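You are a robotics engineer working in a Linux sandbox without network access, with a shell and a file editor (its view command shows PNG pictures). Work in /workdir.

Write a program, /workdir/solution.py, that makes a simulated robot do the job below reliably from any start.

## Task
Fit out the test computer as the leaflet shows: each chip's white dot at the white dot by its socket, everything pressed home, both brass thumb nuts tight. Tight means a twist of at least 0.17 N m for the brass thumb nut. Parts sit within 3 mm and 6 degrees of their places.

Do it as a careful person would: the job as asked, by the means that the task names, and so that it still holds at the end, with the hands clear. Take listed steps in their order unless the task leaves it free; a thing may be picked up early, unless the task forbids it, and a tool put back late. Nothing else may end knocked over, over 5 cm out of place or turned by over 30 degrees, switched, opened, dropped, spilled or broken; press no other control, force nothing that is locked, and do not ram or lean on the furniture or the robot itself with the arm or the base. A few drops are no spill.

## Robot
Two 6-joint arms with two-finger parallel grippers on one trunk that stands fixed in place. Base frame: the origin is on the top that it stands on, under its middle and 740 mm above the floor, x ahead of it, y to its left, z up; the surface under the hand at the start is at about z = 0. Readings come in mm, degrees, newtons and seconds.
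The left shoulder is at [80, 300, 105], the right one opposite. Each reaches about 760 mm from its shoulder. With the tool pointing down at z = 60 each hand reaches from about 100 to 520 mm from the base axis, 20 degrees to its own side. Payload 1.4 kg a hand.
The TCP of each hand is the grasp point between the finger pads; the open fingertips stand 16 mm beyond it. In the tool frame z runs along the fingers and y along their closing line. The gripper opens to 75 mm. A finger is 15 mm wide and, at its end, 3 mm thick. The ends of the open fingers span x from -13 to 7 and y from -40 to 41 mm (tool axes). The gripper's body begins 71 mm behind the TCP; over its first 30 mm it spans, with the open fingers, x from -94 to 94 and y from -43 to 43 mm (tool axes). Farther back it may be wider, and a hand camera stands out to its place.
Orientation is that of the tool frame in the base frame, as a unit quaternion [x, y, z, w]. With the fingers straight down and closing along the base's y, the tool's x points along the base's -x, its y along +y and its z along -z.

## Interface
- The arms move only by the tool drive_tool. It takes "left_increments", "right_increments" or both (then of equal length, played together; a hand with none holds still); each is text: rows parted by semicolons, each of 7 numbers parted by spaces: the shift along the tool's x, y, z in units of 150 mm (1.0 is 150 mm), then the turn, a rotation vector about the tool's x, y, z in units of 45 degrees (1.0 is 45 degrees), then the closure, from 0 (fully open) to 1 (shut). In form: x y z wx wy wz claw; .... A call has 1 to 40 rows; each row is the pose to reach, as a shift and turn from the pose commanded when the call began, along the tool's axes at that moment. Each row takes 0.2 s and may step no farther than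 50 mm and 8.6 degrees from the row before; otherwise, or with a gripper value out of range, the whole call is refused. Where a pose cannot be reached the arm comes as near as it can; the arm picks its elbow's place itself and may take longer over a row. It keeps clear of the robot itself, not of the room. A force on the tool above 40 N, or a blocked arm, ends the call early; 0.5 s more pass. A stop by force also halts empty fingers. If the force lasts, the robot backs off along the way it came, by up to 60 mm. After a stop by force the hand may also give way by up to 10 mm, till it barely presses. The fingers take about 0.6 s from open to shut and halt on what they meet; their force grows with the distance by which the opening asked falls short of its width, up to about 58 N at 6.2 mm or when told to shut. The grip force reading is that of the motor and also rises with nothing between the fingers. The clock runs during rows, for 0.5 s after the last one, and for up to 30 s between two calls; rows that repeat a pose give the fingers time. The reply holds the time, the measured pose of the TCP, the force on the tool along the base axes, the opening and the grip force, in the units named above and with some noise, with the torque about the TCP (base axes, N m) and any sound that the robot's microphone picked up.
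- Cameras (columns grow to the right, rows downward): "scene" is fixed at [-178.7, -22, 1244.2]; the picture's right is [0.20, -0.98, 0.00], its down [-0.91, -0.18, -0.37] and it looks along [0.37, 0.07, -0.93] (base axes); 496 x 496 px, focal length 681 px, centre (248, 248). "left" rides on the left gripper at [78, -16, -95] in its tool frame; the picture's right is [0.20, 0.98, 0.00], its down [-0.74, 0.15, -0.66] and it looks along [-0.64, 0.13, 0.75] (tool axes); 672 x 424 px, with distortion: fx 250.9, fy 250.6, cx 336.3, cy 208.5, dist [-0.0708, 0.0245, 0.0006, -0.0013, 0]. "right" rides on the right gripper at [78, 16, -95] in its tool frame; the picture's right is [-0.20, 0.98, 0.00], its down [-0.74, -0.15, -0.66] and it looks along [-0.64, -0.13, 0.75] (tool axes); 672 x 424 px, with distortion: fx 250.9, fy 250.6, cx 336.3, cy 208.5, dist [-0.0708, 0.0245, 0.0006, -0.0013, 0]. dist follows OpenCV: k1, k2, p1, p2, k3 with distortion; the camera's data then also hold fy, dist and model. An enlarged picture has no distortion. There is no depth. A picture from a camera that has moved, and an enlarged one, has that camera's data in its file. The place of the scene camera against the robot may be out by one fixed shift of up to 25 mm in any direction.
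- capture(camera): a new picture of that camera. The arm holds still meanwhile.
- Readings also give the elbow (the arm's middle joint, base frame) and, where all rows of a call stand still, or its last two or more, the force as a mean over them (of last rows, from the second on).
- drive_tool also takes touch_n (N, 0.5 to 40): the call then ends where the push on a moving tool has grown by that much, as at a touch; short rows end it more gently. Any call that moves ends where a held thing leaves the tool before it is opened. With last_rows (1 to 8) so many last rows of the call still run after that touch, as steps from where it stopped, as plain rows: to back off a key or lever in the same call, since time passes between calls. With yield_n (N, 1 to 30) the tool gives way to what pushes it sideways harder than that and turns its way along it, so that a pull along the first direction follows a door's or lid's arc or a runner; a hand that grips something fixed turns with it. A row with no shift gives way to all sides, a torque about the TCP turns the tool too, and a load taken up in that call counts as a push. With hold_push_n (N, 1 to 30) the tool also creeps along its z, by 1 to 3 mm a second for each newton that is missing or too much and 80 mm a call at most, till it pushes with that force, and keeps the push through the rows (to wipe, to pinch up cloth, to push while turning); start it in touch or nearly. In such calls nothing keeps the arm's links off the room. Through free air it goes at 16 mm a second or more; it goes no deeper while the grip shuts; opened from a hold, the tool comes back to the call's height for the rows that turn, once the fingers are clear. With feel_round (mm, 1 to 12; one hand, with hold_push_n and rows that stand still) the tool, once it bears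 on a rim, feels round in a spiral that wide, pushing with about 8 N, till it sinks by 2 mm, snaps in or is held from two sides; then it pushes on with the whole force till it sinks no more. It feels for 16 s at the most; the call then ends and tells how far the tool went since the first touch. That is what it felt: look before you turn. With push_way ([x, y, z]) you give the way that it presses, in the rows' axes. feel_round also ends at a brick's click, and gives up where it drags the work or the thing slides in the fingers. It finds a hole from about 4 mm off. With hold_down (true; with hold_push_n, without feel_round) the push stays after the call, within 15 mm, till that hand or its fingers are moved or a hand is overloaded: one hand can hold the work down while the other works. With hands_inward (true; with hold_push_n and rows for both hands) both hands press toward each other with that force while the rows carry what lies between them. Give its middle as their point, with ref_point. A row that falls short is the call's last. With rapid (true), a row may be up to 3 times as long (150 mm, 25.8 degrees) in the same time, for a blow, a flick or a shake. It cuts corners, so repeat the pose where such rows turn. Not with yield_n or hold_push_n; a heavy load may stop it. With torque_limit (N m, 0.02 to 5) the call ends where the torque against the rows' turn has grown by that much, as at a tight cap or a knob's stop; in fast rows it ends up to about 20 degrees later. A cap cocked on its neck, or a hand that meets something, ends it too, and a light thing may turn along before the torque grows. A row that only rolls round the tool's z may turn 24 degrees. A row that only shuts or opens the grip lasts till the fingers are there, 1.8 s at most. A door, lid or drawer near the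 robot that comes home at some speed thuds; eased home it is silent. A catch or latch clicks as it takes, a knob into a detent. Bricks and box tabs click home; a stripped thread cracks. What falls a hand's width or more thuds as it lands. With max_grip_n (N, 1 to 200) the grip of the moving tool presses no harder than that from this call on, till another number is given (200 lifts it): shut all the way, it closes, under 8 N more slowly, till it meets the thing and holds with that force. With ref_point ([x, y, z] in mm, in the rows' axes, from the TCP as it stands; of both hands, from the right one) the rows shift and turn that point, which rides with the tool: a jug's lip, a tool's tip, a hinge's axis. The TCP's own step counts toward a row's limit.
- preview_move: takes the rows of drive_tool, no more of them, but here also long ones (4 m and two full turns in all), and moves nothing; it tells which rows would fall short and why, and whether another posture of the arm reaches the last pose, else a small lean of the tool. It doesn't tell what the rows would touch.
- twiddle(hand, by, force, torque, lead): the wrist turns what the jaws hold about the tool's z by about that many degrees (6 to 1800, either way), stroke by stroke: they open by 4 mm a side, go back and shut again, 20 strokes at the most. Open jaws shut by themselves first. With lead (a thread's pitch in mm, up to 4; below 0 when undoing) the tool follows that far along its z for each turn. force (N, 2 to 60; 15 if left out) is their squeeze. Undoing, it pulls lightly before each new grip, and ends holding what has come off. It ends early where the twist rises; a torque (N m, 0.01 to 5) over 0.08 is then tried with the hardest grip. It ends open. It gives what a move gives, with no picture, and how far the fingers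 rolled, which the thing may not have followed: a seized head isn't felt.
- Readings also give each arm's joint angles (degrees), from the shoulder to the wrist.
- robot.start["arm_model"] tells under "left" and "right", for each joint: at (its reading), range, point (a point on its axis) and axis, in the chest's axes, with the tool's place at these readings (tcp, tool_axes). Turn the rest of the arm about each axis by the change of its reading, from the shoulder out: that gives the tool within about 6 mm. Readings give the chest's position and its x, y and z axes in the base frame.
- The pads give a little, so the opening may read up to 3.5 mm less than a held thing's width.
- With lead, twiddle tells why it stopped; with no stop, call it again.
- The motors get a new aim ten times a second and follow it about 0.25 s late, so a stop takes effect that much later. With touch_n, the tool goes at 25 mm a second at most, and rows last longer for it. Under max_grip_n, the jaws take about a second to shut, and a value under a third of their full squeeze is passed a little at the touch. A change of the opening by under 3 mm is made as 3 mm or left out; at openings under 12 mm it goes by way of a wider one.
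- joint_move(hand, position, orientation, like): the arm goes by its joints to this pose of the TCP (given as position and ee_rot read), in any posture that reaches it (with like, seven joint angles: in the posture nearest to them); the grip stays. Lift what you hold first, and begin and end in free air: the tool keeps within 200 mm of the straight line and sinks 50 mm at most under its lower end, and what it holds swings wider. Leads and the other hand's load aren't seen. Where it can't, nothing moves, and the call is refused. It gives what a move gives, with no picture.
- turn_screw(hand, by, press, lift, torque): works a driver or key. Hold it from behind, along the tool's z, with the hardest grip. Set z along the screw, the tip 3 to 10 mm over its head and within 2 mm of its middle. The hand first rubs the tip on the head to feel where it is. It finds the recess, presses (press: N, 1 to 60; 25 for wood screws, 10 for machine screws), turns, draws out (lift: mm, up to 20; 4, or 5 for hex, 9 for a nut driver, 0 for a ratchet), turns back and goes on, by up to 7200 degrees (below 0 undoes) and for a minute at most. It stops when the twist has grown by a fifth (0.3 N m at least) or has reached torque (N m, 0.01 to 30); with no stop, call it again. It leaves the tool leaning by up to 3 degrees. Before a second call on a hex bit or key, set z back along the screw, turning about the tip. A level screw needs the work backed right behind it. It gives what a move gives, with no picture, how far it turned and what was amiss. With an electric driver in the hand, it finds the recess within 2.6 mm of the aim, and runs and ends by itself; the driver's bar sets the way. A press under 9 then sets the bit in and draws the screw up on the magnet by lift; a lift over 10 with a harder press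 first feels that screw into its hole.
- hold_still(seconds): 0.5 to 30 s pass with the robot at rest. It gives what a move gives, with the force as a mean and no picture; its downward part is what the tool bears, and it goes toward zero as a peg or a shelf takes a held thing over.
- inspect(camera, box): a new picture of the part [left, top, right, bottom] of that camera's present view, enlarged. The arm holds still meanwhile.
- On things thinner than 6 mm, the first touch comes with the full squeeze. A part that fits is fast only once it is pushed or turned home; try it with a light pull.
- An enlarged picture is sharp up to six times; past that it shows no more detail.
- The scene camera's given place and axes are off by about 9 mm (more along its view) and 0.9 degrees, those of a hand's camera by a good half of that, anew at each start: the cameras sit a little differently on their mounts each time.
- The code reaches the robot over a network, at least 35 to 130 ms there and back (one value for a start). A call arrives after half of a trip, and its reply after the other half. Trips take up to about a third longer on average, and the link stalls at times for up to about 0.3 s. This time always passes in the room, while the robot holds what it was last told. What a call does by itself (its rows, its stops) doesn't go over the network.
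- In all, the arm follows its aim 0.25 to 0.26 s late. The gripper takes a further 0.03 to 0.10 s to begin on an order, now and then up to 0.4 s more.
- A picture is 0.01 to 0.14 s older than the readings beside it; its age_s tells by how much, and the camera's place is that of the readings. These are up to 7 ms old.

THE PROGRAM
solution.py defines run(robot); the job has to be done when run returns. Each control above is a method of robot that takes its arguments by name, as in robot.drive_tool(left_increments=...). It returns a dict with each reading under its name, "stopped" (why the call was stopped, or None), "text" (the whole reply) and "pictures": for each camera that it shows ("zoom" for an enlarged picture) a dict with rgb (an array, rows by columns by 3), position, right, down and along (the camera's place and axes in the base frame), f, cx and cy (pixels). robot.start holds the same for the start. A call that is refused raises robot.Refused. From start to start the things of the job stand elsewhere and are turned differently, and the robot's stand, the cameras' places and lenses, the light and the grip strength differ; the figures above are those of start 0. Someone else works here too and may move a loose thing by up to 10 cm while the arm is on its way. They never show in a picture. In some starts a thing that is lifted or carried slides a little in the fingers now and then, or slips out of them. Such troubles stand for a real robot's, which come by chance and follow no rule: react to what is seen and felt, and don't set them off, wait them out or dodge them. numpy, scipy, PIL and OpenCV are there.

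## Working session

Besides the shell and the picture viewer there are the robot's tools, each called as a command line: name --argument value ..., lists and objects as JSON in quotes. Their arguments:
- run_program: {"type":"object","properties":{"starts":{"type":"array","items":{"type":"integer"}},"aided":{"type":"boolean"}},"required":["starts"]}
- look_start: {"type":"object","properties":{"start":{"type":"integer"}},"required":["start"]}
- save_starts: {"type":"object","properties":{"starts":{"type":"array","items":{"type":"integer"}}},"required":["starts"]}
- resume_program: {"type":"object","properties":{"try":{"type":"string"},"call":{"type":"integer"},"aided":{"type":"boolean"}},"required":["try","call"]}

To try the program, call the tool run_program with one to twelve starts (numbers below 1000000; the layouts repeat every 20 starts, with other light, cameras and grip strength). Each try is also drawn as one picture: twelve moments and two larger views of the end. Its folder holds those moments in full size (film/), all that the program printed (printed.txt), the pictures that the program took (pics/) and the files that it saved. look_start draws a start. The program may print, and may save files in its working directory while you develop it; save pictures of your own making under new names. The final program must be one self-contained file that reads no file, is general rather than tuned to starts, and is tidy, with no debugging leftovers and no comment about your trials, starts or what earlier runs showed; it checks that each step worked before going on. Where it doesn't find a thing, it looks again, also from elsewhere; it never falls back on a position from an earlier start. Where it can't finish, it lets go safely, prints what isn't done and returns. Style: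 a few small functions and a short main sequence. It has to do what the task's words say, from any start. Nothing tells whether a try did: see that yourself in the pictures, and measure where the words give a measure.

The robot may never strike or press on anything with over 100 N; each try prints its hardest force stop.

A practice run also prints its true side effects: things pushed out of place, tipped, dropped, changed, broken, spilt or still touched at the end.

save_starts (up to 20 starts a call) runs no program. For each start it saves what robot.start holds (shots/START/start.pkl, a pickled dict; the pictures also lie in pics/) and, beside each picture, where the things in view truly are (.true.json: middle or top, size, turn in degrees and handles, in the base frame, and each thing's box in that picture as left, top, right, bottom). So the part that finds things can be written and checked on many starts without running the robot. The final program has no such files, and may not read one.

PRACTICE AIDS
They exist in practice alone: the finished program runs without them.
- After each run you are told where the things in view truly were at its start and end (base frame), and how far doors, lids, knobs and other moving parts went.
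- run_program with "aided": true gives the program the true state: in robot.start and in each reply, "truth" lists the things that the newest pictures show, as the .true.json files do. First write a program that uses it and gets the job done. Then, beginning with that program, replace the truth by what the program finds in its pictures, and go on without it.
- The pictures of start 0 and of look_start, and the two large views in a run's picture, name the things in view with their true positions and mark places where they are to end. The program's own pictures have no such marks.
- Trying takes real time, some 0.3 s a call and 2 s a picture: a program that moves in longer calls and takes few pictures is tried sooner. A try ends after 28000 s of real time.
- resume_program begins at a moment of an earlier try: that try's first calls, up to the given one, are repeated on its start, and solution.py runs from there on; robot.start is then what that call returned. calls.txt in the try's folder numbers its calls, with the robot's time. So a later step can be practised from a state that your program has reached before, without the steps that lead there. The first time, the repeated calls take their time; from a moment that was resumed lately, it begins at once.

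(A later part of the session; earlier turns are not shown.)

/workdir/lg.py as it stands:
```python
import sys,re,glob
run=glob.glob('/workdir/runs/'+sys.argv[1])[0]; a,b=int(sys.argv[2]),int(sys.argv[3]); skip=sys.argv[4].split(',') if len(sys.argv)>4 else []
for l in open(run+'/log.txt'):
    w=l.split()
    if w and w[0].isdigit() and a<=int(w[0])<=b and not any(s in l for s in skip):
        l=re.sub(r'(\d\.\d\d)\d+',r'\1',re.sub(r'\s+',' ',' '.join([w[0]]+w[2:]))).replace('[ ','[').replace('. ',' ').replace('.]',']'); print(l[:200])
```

View /workdir/v/a.png

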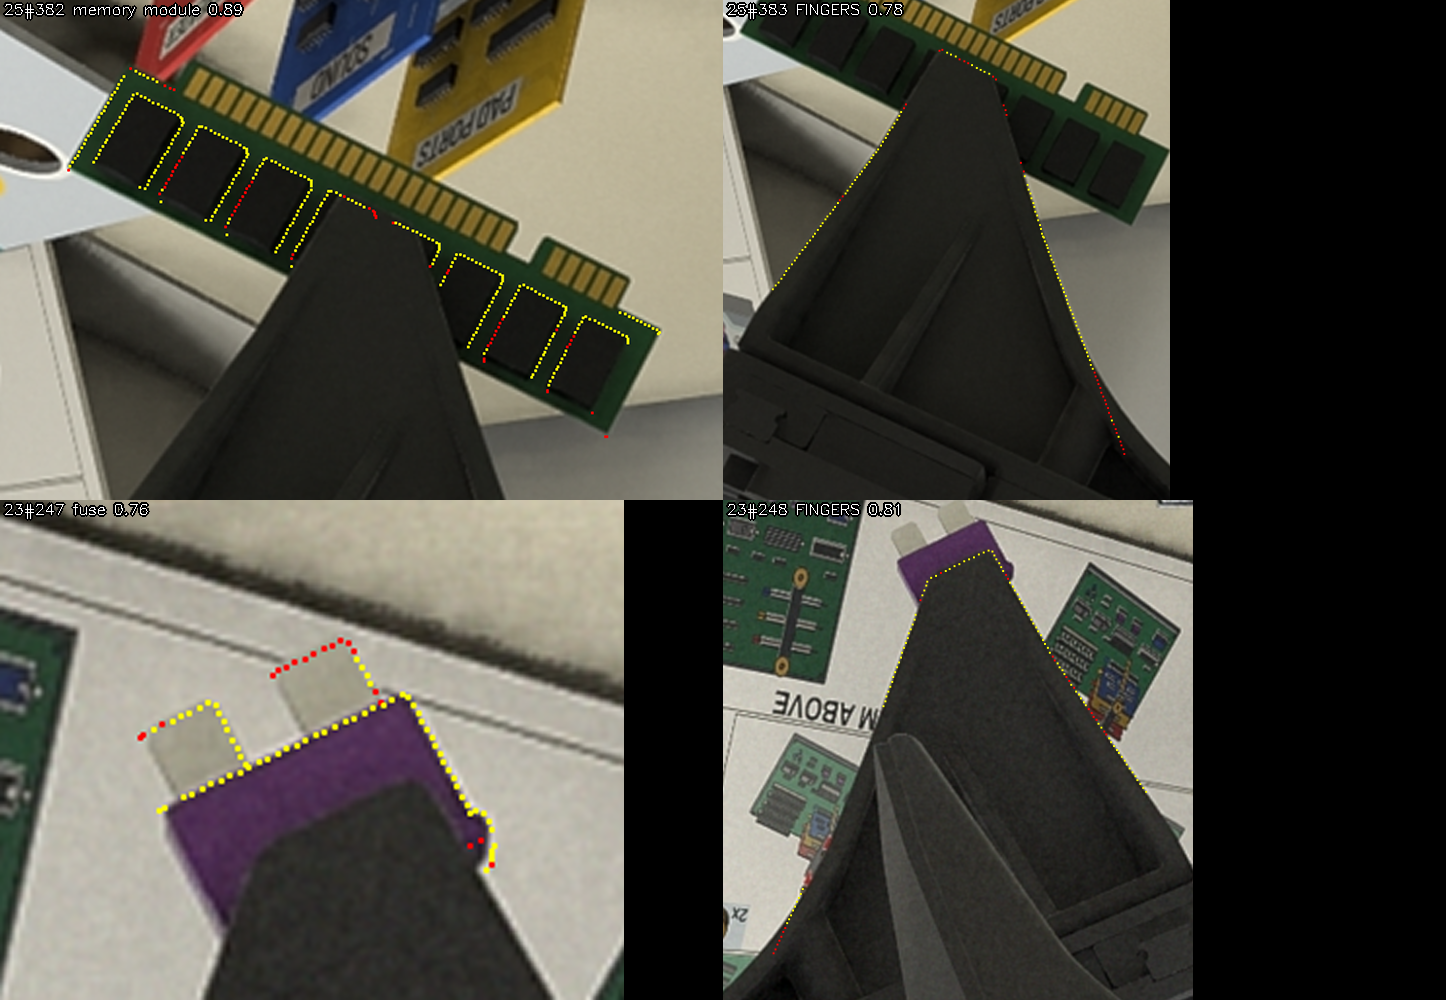

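```bash
cd /workdir && grep -h REPLY runs/062_start20/log.txt | cut -c1-420; grep -h "turned" runs/062_start26/log.txt | cut -c1-200; grep -ho "heard[^/]*\|[Ss]ound[^/]*" runs/06*/log.txt | sort | uniq -c | head; python lg.py 062_start20 360 373 | cut -c1-200
```

```text
 372    767   REPLY drive_tool {} | None | right hand out of reach, approached as far as the arm can: row 5 (row 5: the arm would meet the other arm; short by 4.0 mm and 0.0 degrees) / right joints allow a turn about the tool's z of: [130.0, 0.0]
 945   1936   REPLY drive_tool {'max_grip_n': 200} | None | left hand out of reach, approached as far as the arm can: row 1 (row 1: the arm can't take that pose from this posture; short by 0.0 mm and 3.0 degrees) / left joints allow a turn about the tool's z of: [150.0, -90.0]
 753   1452 turned [ 0.54  1.69 -1.16  0.4  -0.2   1.1 ] [-0.2  0.2  1.3] []
 903   1816 turned [-1.57 -1.52  2.86  0.33  0.54  0.24] [-0.6 -3.   2.3] []
 911   1832 turned [-0.75 -1.87  2.69  0.4  -0.    0.54] [-1.8 -3.   2.2] []
 927   1864 turned [-0.25 -2.29  2.75  0.5   0.02 -0.05] [-1.5 -3.   2.7] []
 935   1880 turned [-3.58  0.67  1.59  0.35  0.52  1.26] [-2.1 -1.7  2.8] []
360 fit#256 search BOARD 0.75 n=633 [2 -2.2 1.5 -0.3 -0.3 -0.2] 0.9s
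361 fit#257 fit_holder RACK 0.98 n=463 [-1.1 -1.3 -0.6 -0.1 0.1 -0.1] 0.1s
361 candidate 0.60 [149.46 209.09 2.25] -1
362 fit#258 fit_loose LYING_FUSE 0.79 n=162 [-2.5 1.8 -3.8 -0.1 -0.3 3.1] 0.4s
362 fit#259 fit_loose LYING_FUSE 0.36 n=175 [0.2 1.1 2 0 -0 3.5] 0.4s
362 score fuse [np.float64(0.79), np.float64(0.36)] [146.99 217.73 -4.02 0.2 -0.28 -87.56]
362 FOUND fuse loose [148.25 215.62 -0.02 0.2 -0.28 -87.56]
363 LOOKOUT left [40 -15 120 83 70 -50]
364 fit#260 search BOARD 0.81 n=532 [-1.3 1.8 -3.8 0.2 0.7 0.3] 0.2s
365 fit#261 fit_loose LYING_FUSE 0.65 n=161 [-0.6 -0.5 -1.5 -0.1 -0 0.4] 0.3s
365 fit#262 fit_loose LYING_FUSE 0.41 n=148 [-0.4 -0.6 -0.4 0.1 -0 0.9] 0.3s
365 score fuse [np.float64(0.65), np.float64(0.41)] [147.62 215.09 -1.49 0.12 -0.4 -87.2 ]
365 CONFIRMED fuse True [147.75 215.61 0.01 0.12 -0.4 -87.2 ]
365 MOVE fuse right False grip 9.17 [147.75 215.61 0.01 0.12 -0.4 -87.2 ] [11.43 -221.64] tilt -38.00 [4.33 -0 17.22]
369 fit#263 sight fuse 0.75 n=178 [1.5 6.2 0.8 -0.7 0.1 0.2] 0.4s
371 fit#264 sight fuse 0.69 n=179 [1.3 -0.6 1.1 -0.6 0.1 -0.3] 0.3s
372 REPLY drive_tool {} | None | right hand out of reach, approached as far as the arm can: row 5 (row 5: the arm would meet the other arm; short by 4.0 mm and 0.0 degrees) / right joints allow a turn
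372 TROUBLE Trouble('the hand met something')
```

```bash
cd /workdir && wc -l src/*.py && cat src/a_geom.py src/b_models.py src/c_vision.py
```

```text
  118 src/a_geom.py
  141 src/b_models.py
  239 src/c_vision.py
  197 src/d_arm.py
  135 src/e_plan.py
  171 src/f_cell.py
  223 src/g_survey.py
  331 src/h_handle.py
  210 src/i_seat.py
  134 src/j_main.py
 1899 total
"""Fits out the test computer: chips, fuses, heat sink, memory, cards, clamp bar and thumb nuts.

Every thing is a small set of coloured convex solids. Poses are found by laying the edges of these
solids over a picture; the same fits calibrate the arms and steer each part into its seat.
Lengths are in mm; poses are 4 x 4 matrices in the base frame, with the table top at z = 0.
"""
import contextlib
import functools
import itertools
from collections import Counter
from dataclasses import dataclass

import cv2
import numpy as np
from numpy.linalg import inv, norm
from scipy.optimize import least_squares
from scipy.spatial import ConvexHull
from scipy.spatial.transform import Rotation


# ---------------------------------------------------------------- poses

def pose(at=(0, 0, 0), turn=(0, 0, 0)):
    """The pose with this origin, turned by this rotation vector (degrees)."""
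    matrix = np.eye(4)
    matrix[:3, :3] = cv2.Rodrigues(np.radians(np.array(turn, float)))[0]
    matrix[:3, 3] = at
    return matrix


def flat(x, y, z=0.0, yaw=0.0):
    return pose((x, y, z), (0, 0, yaw))


def turn_of(matrix):
    return Rotation.from_matrix(matrix[:3, :3]).as_rotvec(degrees=True)


def heading(vector):
    return np.degrees(np.arctan2(vector[1], vector[0]))


def carry(matrix, points):
    return np.asarray(points, float) @ matrix[:3, :3].T + matrix[:3, 3]


def between(a, b, share):
    step = inv(a) @ b
    return a @ pose(share * step[:3, 3], share * turn_of(step))


def raised(matrix, height):
    return flat(0, 0, height) @ matrix


def gap(a, b):
    """Shift and turn from pose a to pose b, along the base axes."""
    return np.r_[b[:3, 3] - a[:3, 3], turn_of(b @ inv(a))]


def nudged(matrix, step):
    """The pose shifted and turned about its own origin, along the base axes."""
    moved = pose(turn=step[3:]) @ matrix
    moved[:3, 3] = matrix[:3, 3] + step[:3]
    return moved


# ---------------------------------------------------------------- shapes

def box(x, y, low, high, length, width, paint):
    return np.array([(x + i * length / 2, y + j * width / 2, z)
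                     for i in (-1, 1) for j in (-1, 1) for z in (low, high)]), paint


def drum(x, y, low, high, across, paint, sides=16):
    angles = np.arange(sides) * 2 * np.pi / sides
    return np.array([(x + across / 2 * np.cos(a), y + across / 2 * np.sin(a), z)
                     for a in angles for z in (low, high)]), paint


class Shape:
    """Convex solids, held as their planes and as points along their edges."""

    def __init__(self, solids, spacing=1.0):
        self.corners = [corners for corners, _ in solids]
        self.paints = np.array([paint for _, paint in solids], float)
        self.bounds = np.array([(c.min(0), c.max(0)) for c in self.corners])
        self.planes, samples = [], []
        for index, corners in enumerate(self.corners):
            hull = ConvexHull(corners)
            self.planes.append(np.unique(hull.equations.round(5), axis=0))
            for facet, side in np.argwhere(hull.neighbors > np.arange(len(hull.neighbors))[:, None]):
                one, other = hull.equations[[facet, hull.neighbors[facet, side]]]
                if one[:3] @ other[:3] < 0.9999:
                    a, b = corners[np.delete(hull.simplices[facet], side)]
                    count = int(norm(b - a) / spacing + 0.6)
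                    samples += [np.r_[a + (b - a) * (k + 0.5) / count, (b - a) / norm(b - a), one, other, index]
                                for k in range(count)]
        samples = np.random.default_rng(0).permutation(samples)
        self.points, self.tangents, self.faces = samples[:, :3], samples[:, 3:6], samples[:, 6:14].reshape(-1, 2, 4)
        self.owner = samples[:, 14].astype(int)


def skin(solids, spacing):
    """Points all over these solids, about that far apart."""
    points = []
    for corners, _ in solids:
        for a, b, c in corners[ConvexHull(corners).simplices]:
            count = int(2 * max(norm(b - a), norm(c - a), norm(c - b)) / spacing) + 1
            points += [a + ((b - a) * i + (c - a) * j) / count for i in range(count + 1) for j in range(count + 1 - i)]
    points = np.array(points)
    return points[np.unique(np.rint(points / spacing), axis=0, return_index=True)[1]]


@dataclass(eq=False)
class Thing:
    shape: Shape
    pose: np.ndarray


# A paint is red, green, blue and shine. Shiny faces may look light or dark; vague ones give no edges.
TABLE, GREEN, BLACK, WHITE = (200, 190, 160, 0), (45, 125, 80, 0), (50, 50, 52, 0), (230, 228, 220, 0)
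GREY, SLATE, MAUVE, PLUM = (165, 168, 172, 0), (85, 92, 105, 0), (108, 102, 106, 0), (108, 68, 96, 0)
RED, YELLOW, BLUE, VIOLET = (180, 50, 45, 0), (205, 165, 45, 0), (54, 78, 145, 0), (145, 60, 165, 0)
BRASS, STEEL, VAGUE = (170, 125, 40, 1), (170, 170, 168, 1), (np.nan, np.nan, np.nan, 0)

PCB = 13.6
SOCKETS = [(-88, -38, 53), (-16, -38, 53), (46, -38, 38), (97, -38, 38), (-92, -78, 33)]
POSTS = [(-55, 95), (-55, -3)]
BOARD = Shape(
    [box(0, 0, 12, PCB, 246, 202, GREEN), box(0, 0, 0, 8, 254, 210, SLATE)]
    + [box(x, y, PCB, 18.7, length, 19.4, BLACK) for x, y, length in SOCKETS]
    + [drum(x - length / 2 - 3.8, y, PCB, PCB + 0.1, 5.2, WHITE) for x, y, length in SOCKETS]
    + [box(x, -76, PCB, 23, 22, 8, BLACK) for x in (-26, 16)]
    + [box(68, 14 + 24 * k, PCB, 21.5, 92.3, 7.6, WHITE) for k in range(4)]
    + [box(-55, 20 + 26 * k, PCB, 25.4, 78, 9, BLACK) for k in range(3)]
    + [box(-8, 20 + 26 * k, PCB, PCB + 0.1, 10, 8, colour) for k, colour in enumerate((BLUE, YELLOW, RED))]
    + [box(x, y, PCB, 16, 19, 6, BLACK) for x, y in
       ((-100, -12), (-18, -14), (14, -14), (52, -14), (92, -14), (56, -66), (56, -80))]
    + [drum(x, y, PCB, 25, 8, BLUE) for x, y in ((88, -68), (102, -68), (95, -82))]
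    + [drum(*post, PCB, 86, 10, (120, 115, 35, 1), 6) for post in POSTS]
    + [drum(*post, 86, 101, 5.8, STEEL) for post in POSTS], 1.2)

WALL, LEAFLET, NEIGHBOUR = -420, 203, 385
ROOM = Shape([box(WALL - 200, 0, -1, 900, 400, 1600, WHITE), box(NEIGHBOUR + 300, 30, 0, 55, 600, 400, WHITE)]
             + [box(0, LEAFLET + 200 + 10 * k, 0, 19 * (k + 1), 440, 400, WHITE) for k in range(15)], 100)
STANDS = Shape([drum(0, 0, 0, 90, 96, BLACK), drum(0, 0, 0, 900, 56, BLACK)] + [box(58, y, 0, 3, 72, 200, BLACK) for y in (-300, 300)]
               + [drum(60, y, 0, 140, 84, BLACK) for y in (-300, 300)], 100)

# Cuts through a finger, from its tip up: z, front and back x, inner y, outer y at the front and at the back.
FINGER_CUTS = [(16, 7, -5.4, 0, 2.9, 2.3), (-10.6, 6.8, -29.2, 0.8, 7.7, 2.3),
               (-49.9, 6.8, -65.7, 3.3, 24, 24), (-60, 5.1, -97, 4.7, 24.1, 24.1)]


def finger(side):
    cuts = [[(front, side * inner, z), (back, side * inner, z), (front, side * thick, z), (back, side * thin, z)]
            for z, front, back, inner, thick, thin in FINGER_CUTS]
    return [(np.array(low + high), BLACK) for low, high in zip(cuts, cuts[1:])]


PALM = [box(-42, 0, -100, -66, 106, 92, VAGUE)]
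WRIST = [drum(-44, 0, -170, -100, 60, BLACK, 8), box(40, 0, -126, -112, 110, 44, BLACK), box(82, 0, -127, -82, 36, 68, BLACK)]
FINGERS = {side: Shape(finger(side)) for side in (-1, 1)}
PALM_SHAPE = Shape([box(-42, 0, -100, -57, 112, 140, VAGUE)], 20)
CLUTTER = Shape([box(0, -60, 0, 28, 800, 520, GREY), box(255, 30, 0, 78, 210, 260, GREY)], 100)

TRAY = Shape([box(0, 4, 0, 6, 123, 201, GREY)] + [box(0, -71 + 45 * k, 6, 14, 120, 12.4, BLACK) for k in range(3)]
             + [box(x, 63, 6, 13, 22, 7, GREY) for x in (-28, 28)], 1.5)
RACK = Shape([box(0, 0, 0, 6, 124, 223, GREY)] + [box(0, -95 + 28 * k, 6, 15, 96, 8, GREY) for k in range(4)]
             + [box(0, 25 + 34 * k, 6, 21, 108, 10, GREY) for k in range(3)], 1.5)


@dataclass(eq=False)
class Kind:
    """A kind of part, standing on z = 0; it is gripped across y."""
    name: str
    solids: list
    bite: float             # height of the fingertips when it is gripped
    depth: float = 0.0      # how far it sinks into its seat
    offsets: tuple = (0,)   # where along x it may be gripped
    turns: tuple = (0,)     # the ways round it may go
    push: float = 3.0       # the force that takes it home
    home: float = 1.0       # how far it may then seem to stand out

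    def __post_init__(self):
        self.shape, self.skin = Shape(self.solids, 0.7), skin(self.solids, 2.5)
        self.height = self.shape.bounds[:, 1, 2].max()
        gripped = self.shape.bounds[self.shape.bounds[:, 1, 2] > self.bite, :, :2].reshape(-1, 2)
        (self.length, self.width), self.middle = np.ptp(gripped, axis=0), (gripped.min(0) + gripped.max(0)) / 2


def chip(name, length, top, paint, *marks):
    solids = [box(0, 0, 2.5, top, length, 13.7, paint), drum(3.4 - length / 2, 0, top, top + 0.05, 5.2, WHITE), *marks]
    pins = [box(0, y, 0, 6, length - 1.5, 1, VAGUE) for y in (-7.4, 7.4)]
    return Kind(name, solids + pins, 3.4, 2.5, (0, -length / 5, length / 5), push=18, home=1.8)


def card(name, paint):
    chips = [box(x, -2.1, z - 4.4, z + 4.4, length, 2.6, VAGUE)
             for x, z, length in ((-26, 39, 34), (21, 39, 19), (-30, 23, 19), (-2, 23, 19), (28, 23, 24))]
    solids = [box(0, 0, 7.2, 68, 100, 1.6, paint), box(0, 0, 0, 7.2, 68, 1.6, VAGUE)]
    return Kind(name, solids + chips, 50, 7.2, (0, -15, 15, -30, 30), push=26, home=2.5)


def rounded(length, width, radius, height, paint):
    corners = [drum(i * (length / 2 - radius), j * (width / 2 - radius), 0, height, 2 * radius, paint)[0] for i in (-1, 1) for j in (-1, 1)]
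    return np.concatenate(corners), paint


PROCESSOR, VIDEO = chip("processor", 50.6, 7.6, BLACK), chip("video chip", 50.6, 7.6, PLUM)
ROM = chip("ROM", 35.3, 7.6, MAUVE, drum(-4.1, 0, 7.6, 7.65, 7.5, (165, 180, 190, 0)))
CLOCK = chip("clock chip", 30.2, 12.6, BLUE)
CHIPS = PROCESSOR, VIDEO, ROM, CLOCK
FUSE = Kind("fuse", [box(0, 0, 6.4, 16.7, 4.1, 18, VIOLET), box(0, 0, 16.7, 18.7, 5.1, 19.1, VIOLET)]
            + [box(0, y, 0, 6.4, 0.7, 5.4, STEEL) for y in (-4.9, 4.9)], 15, 6.4, turns=(0, 180), push=20, home=2.4)
FUSE_HEAD = flat(0, 0, 17.7)
LIE = pose((0, 0, 2.55), (0, -87.2, 0)) @ inv(FUSE_HEAD)
LYING_FUSE = Kind("fuse", [(carry(LIE, corners), paint) for corners, paint in FUSE.solids], 0.3)
SINK = Kind("heat sink", [box(0, 0, 3.7, 4.9, 53.7, 19, STEEL), box(0, 0, 0, 3.7, 53.8, 19.1, VAGUE)]
            + [box(0, 3.52 * (k - 2.5), 4.9, 12.9, 53.7, 1.4, STEEL) for k in range(6)], 3, 1.6, (0, -10, 10, -19, 19), (0, 180), 18, 3)
MEMORY = Kind("memory module", [box(0, 0, 5.2, 24.5, 89, 1.3, GREEN), box(0, 0, 0, 5.2, 74, 1.3, VAGUE)]
              + [box(10.64 * (k - 3.5), -1.9, 9.4, 22.4, 7.5, 2.5, BLACK) for k in range(8)], 13, 5.2, (0, -15, 15), push=22, home=2.5)
CARDS = card("red card", RED), card("yellow card", YELLOW), card("blue card", BLUE)
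BAR = Kind("clamp bar", [rounded(118, 18, 4, 7.8, BLACK)] + [drum(x, 0, 7.8, 7.85, 7, (90, 85, 70, 1)) for x in (-49, 49)],
           1.5, 15, (0, -15, 15), (0, 180), home=4)
NUT = Kind("thumb nut", [drum(0, 0, 4.7, 13, 22.4, BRASS, 24), drum(0, 0, 0, 4.7, 11.4, BRASS), drum(0, 0, 13, 13.05, 6.4, (60, 45, 20, 1))],
           4.5, 7, turns=tuple(range(0, 360, 20)))

FUSE_PLACES = [flat(x, -76, 16.3, 90) for x in (-26, 16)]
# What goes where on the board, in the leaflet's order.
SEATS = ([(kind, flat(x, y, 16.2)) for kind, (x, y, _) in zip((PROCESSOR, VIDEO, ROM, ROM, CLOCK), SOCKETS)]
         + [(FUSE, place) for place in FUSE_PLACES] + [(SINK, flat(-16, -38, 22.3))]
         + [(MEMORY, flat(68, 14 + 24 * k, 16.3)) for k in (3, 2, 1, 0)]
         + [(kind, flat(-55, 72 - 26 * k, 18.2)) for k, kind in enumerate(CARDS)]
         + [(BAR, flat(-55, 46, 86.4, 90))] + [(NUT, flat(*post, 94.2)) for post in POSTS])

# Where parts may stand in the holders.
STRIPS = [flat(x, -71 + 45 * k, 11.5, turn) for k in range(3) for x in (-36, -12, 12, 36) for turn in (0, 180)]
MEMORY_SLOTS = [pose((0, -95 + 28 * k, 7.5), (2, 0, 0)) for k in range(4)]
CARD_SLOTS = [pose((0, 25 + 34 * k, 7.5), (1.5, 0, 0)) for k in range(3)]
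STOCK = {TRAY: list(itertools.product(CHIPS, STRIPS)),
         RACK: [*itertools.product([MEMORY], MEMORY_SLOTS), *itertools.product(CARDS, CARD_SLOTS)]}
PLAY = {TRAY: (5, 0.5, 0.1, 0.2, 0.2, 1), RACK: (0.7, 0.3, 0.1, 1, 0.1, 0.3)}
COVER = {TRAY: Shape([box(x, y, 14, 19, length, 16, VAGUE) for x, y, length in ((-40, -71, 36), (33, -71, 50), (-34, -26, 36), (34, -26, 30), (-8, 19, 50))], 20),
         RACK: Shape([(carry(slot, kind.shape.corners[0]), VAGUE) for kind, slot in STOCK[RACK]], 20)}


@dataclass(eq=False)
class Part:
    kind: Kind
    pose: np.ndarray
    holder: Thing = None            # tray or rack, or the board once it is seated
    seen_from: np.ndarray = None    # the camera's place, as long as it has been seen from there only
    in_hand: np.ndarray = None
    grip: np.ndarray = None         # the tool's pose on it when it was last let go

    @property
    def shape(self):
        return self.kind.shape


# ---------------------------------------------------------------- seeing

DARK = 20.0


class Picture:
    """A picture without distortion, with the pose of its camera (x right, y down, z along the view)."""

    def __init__(self, data, tint=1.0):
        self.rgb, self.f = data["rgb"], data["f"]
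        self.centre = np.array([data["cx"], data["cy"]]) - 0.5
        self.size = np.array(self.rgb.shape[1::-1])
        self.pose = pose(data["position"])
        self.pose[:3, :3] = Rotation.from_matrix(np.array([data["right"], data["down"], data["along"]]).T).as_matrix()
        self.given = self.pose
        self.log = np.log(cv2.GaussianBlur((self.rgb / tint).astype(np.float32), (0, 0), 0.8) + DARK)

    def pixels(self, points):
        local = carry(inv(self.pose), points)
        return self.f * local[..., :2] / np.maximum(local[..., 2:], 1) + self.centre

    def rays(self, pixels):
        return np.c_[(pixels - self.centre) / self.f, np.ones(len(pixels))] @ self.pose[:3, :3].T

    def holds(self, pixels, margin=3):
        return np.all((pixels > margin) & (pixels < self.size - margin), axis=-1)

    def sample(self, pixels):
        return cv2.remap(self.log, pixels.astype(np.float32), None, cv2.INTER_LINEAR, borderMode=cv2.BORDER_REPLICATE)

    def frame(self, points):
        """A box of the picture's own proportions round these points, which shows up to 4.5 pixels a millimetre."""
        pixels = np.clip(self.pixels(points), 0, self.size)
        least = max(self.f / norm(np.mean(points, 0) - self.pose[:3, 3]) / 4.5, 1 / 6)
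        span = self.size * min(max(*(np.ptp(pixels, axis=0) + 16) / self.size, least), 1)
        corner = np.clip((pixels.min(0) + pixels.max(0) - span) / 2, 0, self.size - span)
        return [int(value) for value in (*corner, *(corner + span))]


def cast(picture, pixels, things):
    """Depth, expected colour and shine, and number of the thing that shows at each pixel (-1 for the table)."""
    rays, eye = picture.rays(pixels), picture.pose[:3, 3]
    depth, paint, seen = np.full(len(rays), 1e4), np.tile(np.array(TABLE, float), (len(rays), 1)), np.full(len(rays), -1)
    for number, thing in enumerate(things):
        shape, local, origin = thing.shape, rays @ thing.pose[:3, :3], carry(inv(thing.pose), eye)
        middles, radii = shape.bounds.mean(1) - origin, norm(np.ptp(shape.bounds, axis=1), axis=1) / 2
        near = (middles @ local.T) ** 2 >= np.outer((middles ** 2).sum(1) - radii ** 2, (local ** 2).sum(1))
        for index in np.flatnonzero(near.any(1)):
            rows, planes = np.flatnonzero(near[index]), shape.planes[index]
            slope = local[rows] @ planes[:, :3].T + 1e-12
            reach = -(planes[:, :3] @ origin + planes[:, 3]) / slope
            enter = np.where(slope < 0, reach, -np.inf)
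            first, face = enter.max(1), enter.argmax(1)
            hit = (first > 0) & (first < np.where(slope > 0, reach, np.inf).min(1)) & (first < depth[rows])
            depth[rows[hit]], seen[rows[hit]], paint[rows[hit]] = first[hit], number, shape.paints[index]
            paint[rows[hit], :3] *= 0.55 + 0.45 * np.clip(planes[face[hit], :3] @ thing.pose[2, :3], 0, 1)[:, None]
    return depth, paint, seen


@dataclass
class Edges:
    """Edge points that ought to show: place, direction, the log colours on their two sides, whether they shine,
    and their worth, which is greater where few others run the same way."""
    points: np.ndarray
    tangents: np.ndarray
    before: np.ndarray
    after: np.ndarray
    shiny: np.ndarray
    source: np.ndarray
    worth: np.ndarray


def across(picture, points, tangents):
    pixels = picture.pixels(points)
    along = picture.pixels(points + 0.1 * tangents) - pixels
    return pixels, along[:, ::-1] * [1, -1] / (norm(along, axis=1, keepdims=True) + 1e-9)


def visible_edges(picture, things, others, most=500):
    points, tangents, source = [], [], []
    for number, thing in enumerate(things):
        shape, eye = thing.shape, carry(inv(thing.pose), picture.pose[:3, 3])
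        placed = carry(thing.pose, shape.points)
        rows = np.flatnonzero(((shape.faces @ np.r_[eye, 1]).max(1) > 0) & picture.holds(picture.pixels(placed), 6))
        points.append(placed[rows])
        tangents.append(shape.tangents[rows] @ thing.pose[:3, :3].T)
        source.append(np.c_[np.full(len(rows), number), rows])
    keep = slice(None, None, sum(map(len, points)) // (3 * most) + 1)
    points, tangents, source = (np.concatenate(part)[keep] for part in (points, tangents, source))
    pixels, normals = across(picture, points, tangents)
    depth, paint, _ = cast(picture, np.concatenate([pixels + k * normals for k in (-2.5, -0.3, 0.3, 2.5)]), things + others)
    depth, colour, shiny = depth.reshape(4, -1), np.log(paint[:, :3] + DARK).reshape(4, -1, 3), paint[:, 3].reshape(4, -1).any(0)
    own = carry(inv(picture.pose), points)[:, 2]
    clean = (norm(colour[0] - colour[1], axis=1) < 0.25) & (norm(colour[2] - colour[3], axis=1) < 0.25)
    stands_out = norm(colour[2] - colour[1], axis=1) > np.where(shiny, 0.1, 0.4)
    shown = (depth[1:3].min(0) > own * (1 - 2 / picture.f) - 0.3) & clean & stands_out
    worth = ((normals[shown] @ normals[shown].T) ** 8).sum(1) ** -0.5
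    return Edges(points[shown], tangents[shown], colour[1, shown], colour[2, shown], shiny[shown], source[shown],
                 worth * len(worth) / max(worth.sum(), 1e-9))


def hue(log_colour):
    return log_colour - log_colour.mean(-1, keepdims=True)


def edge_evidence(picture, edges, points, tangents, reach):
    """For each edge point: how well each step across it, out to reach pixels, looks like that edge."""
    pixels, normals = across(picture, points, tangents)
    strip = picture.sample(pixels[:, None] + normals[:, None] * np.arange(-reach - 3, reach + 4)[:, None])
    step = (edges.after - edges.before).astype(np.float32)
    step = hue(step) + (step - hue(step)) / (1 + (norm(hue(step), axis=1, keepdims=True) / 0.6) ** 4)
    size, plain, hues = norm(step, axis=1, keepdims=True), np.exp(strip), hue(strip)
    slope, jump = (np.where(edges.shiny[:, None], norm(change, axis=2), np.einsum("nsc,nc->ns", change, step / size))
                   for change in (plain[:, 3:-1] - plain[:, 1:-3], strip[:, 5:-1] - strip[:, 1:-5]))
    wrong = (((hues[:, :-6] - hue(edges.before)[:, None]) ** 2).sum(2) + ((hues[:, 6:] - hue(edges.after)[:, None]) ** 2).sum(2))
    left, middle, right = slope[:, :-2], slope[:, 1:-1], slope[:, 2:]
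    peak = (middle > left) & (middle >= right) & (middle > 0)
    offset = np.arange(-reach, reach + 1) + (left - right) / np.minimum(2 * (left - 2 * middle + right), -1e-6)
    strength = np.clip(jump / np.clip(0.5 * size, 0.25, 0.5), 0, 1) ** 2 * np.exp(-wrong / 0.3) * peak
    return pixels, normals, np.where(peak, offset, 0), strength


def best_shift(picture, edges, reach):
    """The shift in the picture, within reach pixels, at which the most edges are met."""
    _, normals, _, strength = edge_evidence(picture, edges, edges.points, edges.tangents, int(1.5 * reach) + 2)
    strength = cv2.dilate(strength.astype(np.float32), np.ones((1, 3 + 2 * (reach // 12)), np.uint8))
    steps = np.linspace(-reach, reach, min(2 * reach + 1, 25))
    shifts = np.array(list(itertools.product(steps, steps)))
    columns = np.rint(normals @ shifts.T).astype(int) + strength.shape[1] // 2
    votes = edges.worth @ np.take_along_axis(strength, columns, 1) * (1 - 0.1 * norm(shifts, axis=1) / reach)
    return shifts[votes.argmax()]


@dataclass
class Fit:
    """A motion, the share of the edges that are then met, their number, and the motion's inverse covariance."""
    motion: np.ndarray
    score: float = 0.0
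    count: int = 0
    weight: np.ndarray = None


def refine(picture, things, others, doubt, frame, step):
    """One descent of fit, from this step on."""
    prior, reach = np.diag(1 / doubt ** 2), 40
    for stage, span in enumerate((40, 12, 16, 10, 7, 5, 4, 3, 3, 2, 2)):
        if stage and span > reach:
            continue
        motion = frame @ pose(step[:3], step[3:]) @ inv(frame)
        if stage in (0, 1, 7):
            edges, base = visible_edges(picture, [Thing(t.shape, motion @ t.pose) for t in things], others), inv(motion)
            if len(edges.points) < 12:
                return Fit(np.eye(4))
        points, tangents = carry(motion @ base, edges.points), edges.tangents @ (motion @ base)[:3, :3].T
        normals, local = across(picture, points, tangents)[1], carry(inv(picture.pose), points)
        pull = np.c_[normals, -(normals * local[:, :2]).sum(1) / local[:, 2]] * picture.f / local[:, 2:]
        pull = pull @ picture.pose[:3, :3].T @ frame[:3, :3]
        slopes = np.c_[pull, np.radians(np.cross(carry(inv(frame), points) - step[:3], pull))]
        if stage == 0:
            reach = int(np.clip(2.5 * np.percentile(norm(slopes * doubt, axis=1), 80), 4, 40))
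        if stage < 2:
            span = min(span, reach)
            offset, strength = normals @ best_shift(picture, edges, span), np.ones(len(points))
        else:
            _, _, offset, strength = edge_evidence(picture, edges, points, tangents, span)
            choice = (strength * np.exp(-0.5 * (offset / (0.7 * span)) ** 2)).argmax(1)[:, None]
            offset, strength = (np.take_along_axis(a, choice, 1)[:, 0] for a in (offset, strength))
        change = np.zeros(6)
        for _ in range(4):
            miss = offset - slopes @ change
            trust = edges.worth * strength / (1 + (miss / (0.3 * span)) ** 2) ** (1 if span > 3 else 2) * min(1, 60 / len(miss)) / (0.25 * span) ** 2
            weight = slopes.T @ (slopes * trust[:, None])
            change = np.linalg.solve(weight + prior, slopes.T @ (offset * trust) - prior @ step)
        step = step + change
    score = np.mean(edges.worth * (strength > 0.2) * (abs(miss) < 1.4)) - 0.002 * step @ prior @ step
    return Fit(frame @ pose(step[:3], step[3:]) @ inv(frame), score, len(miss), weight)


def fit(picture, things, others, doubt, frame=None, tries=1, enough=0.75):
    """The motion that lays things, as one body, over the picture; others may hide them or show behind them.

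    doubt holds how far they may be off, in mm and degrees along the axes of frame (the first one's pose).
    """
    frame, doubt, best = things[0].pose if frame is None else frame, np.array(doubt, float), Fit(np.eye(4))
    for kick in np.random.default_rng(0).normal(size=(tries, 6)) * (np.arange(tries) > 0)[:, None]:
        best = max(best, refine(picture, things, others, doubt, frame, kick * doubt), key=lambda found: found.score)
        if best.score > enough:
            break
    return best


def likeness(log_colours, paint, spread=0.25):
    """From 0 to 1: how well these colours can be that paint, in light or shade."""
    difference = log_colours - np.log(np.array(paint[:3], np.float32) + DARK)
    return np.exp(-0.5 * ((hue(difference) ** 2).sum(-1) / spread ** 2 + (difference.mean(-1) / (0.7 + paint[3])) ** 2))


def right_colour(picture, part, others):
    """Whether the top of a part's body shows, and looks more like its own paint than like that of a similar part."""
    low, high = part.shape.bounds[0]
    spots = low + (high - low) * np.random.default_rng(0).uniform((0.1, 0.1, 0.7), (0.9, 0.9, 1), (150, 3))
    pixels = picture.pixels(carry(part.pose, spots))
    shown = (cast(picture, pixels, [part] + others)[2] == 0) & picture.holds(pixels)
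    if shown.mean() < 0.6:
        return False
    similar = [part.kind] + [kind for family in (CHIPS, CARDS) if part.kind in family for kind in family]
    paints = np.log(np.array([kind.shape.paints[0, :3] for kind in similar]) + DARK)
    misses = norm(hue(np.median(picture.sample(pixels[None, shown])[0], axis=0) - paints), axis=1)
    return misses[0] < misses.min() + 0.04


def spot(picture, shape, around, span, step, turn=90):
    """Likely places of a shape, best first, within span and turn of a pose: where a patch of the size
    and colour of its first solid stands out from what lies on its four sides."""
    (low, high), grid = shape.bounds[0], np.arange(-span, span, step)
    size = np.rint((high - low)[:2] / step / 2).astype(int) * 2 + 1
    rim = max(size.min() // 8 * 2 + 1, 3)
    lattice = np.stack([*np.meshgrid(grid, grid), np.full((len(grid),) * 2, min(high[2] + 5, shape.bounds[..., 2].max()))], -1)
    pixels = picture.pixels(carry(around, lattice))
    colours = picture.sample(pixels)
    like = likeness(colours, shape.paints[0])
    like = np.where(picture.holds(pixels, 1), like / (like + 3 * likeness(colours, TABLE, 0.07) + 0.3), 0.3).astype(np.float32)
    yaws, scores = np.arange(-turn, turn, np.clip(240 / size.max(), 4, 20)), []
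    for yaw in yaws:
        swivel = cv2.getRotationMatrix2D((span / step,) * 2, yaw, 1)
        turned, sides = cv2.warpAffine(like, swivel, like.shape), []
        for axis, patch in ((1, (rim, size[1])), (0, (size[0], rim))):
            beside, reach = cv2.blur(turned, patch), (size[1 - axis] + rim) // 2 + 1
            sides += [np.roll(beside, k, axis) for k in (-reach, reach)]
        score = cv2.blur(turned, size) - 0.3 * np.max(sides, 0) - 0.7 * np.mean(sides, 0)
        scores.append(cv2.warpAffine(score, swivel, like.shape, flags=cv2.WARP_INVERSE_MAP | cv2.INTER_LINEAR))
    best = np.max(scores, 0)
    while best.max() > 0:
        peak = np.unravel_index(best.argmax(), best.shape)
        yaw = yaws[np.argmax([score[peak] for score in scores])]
        yield best[peak], around @ flat(*lattice[peak][:2], 0, yaw) @ flat(*-(low + high)[:2] / 2)
        best[norm(lattice - lattice[peak], axis=2) < 0.7 * step * np.sqrt(size.prod())] = 0
```

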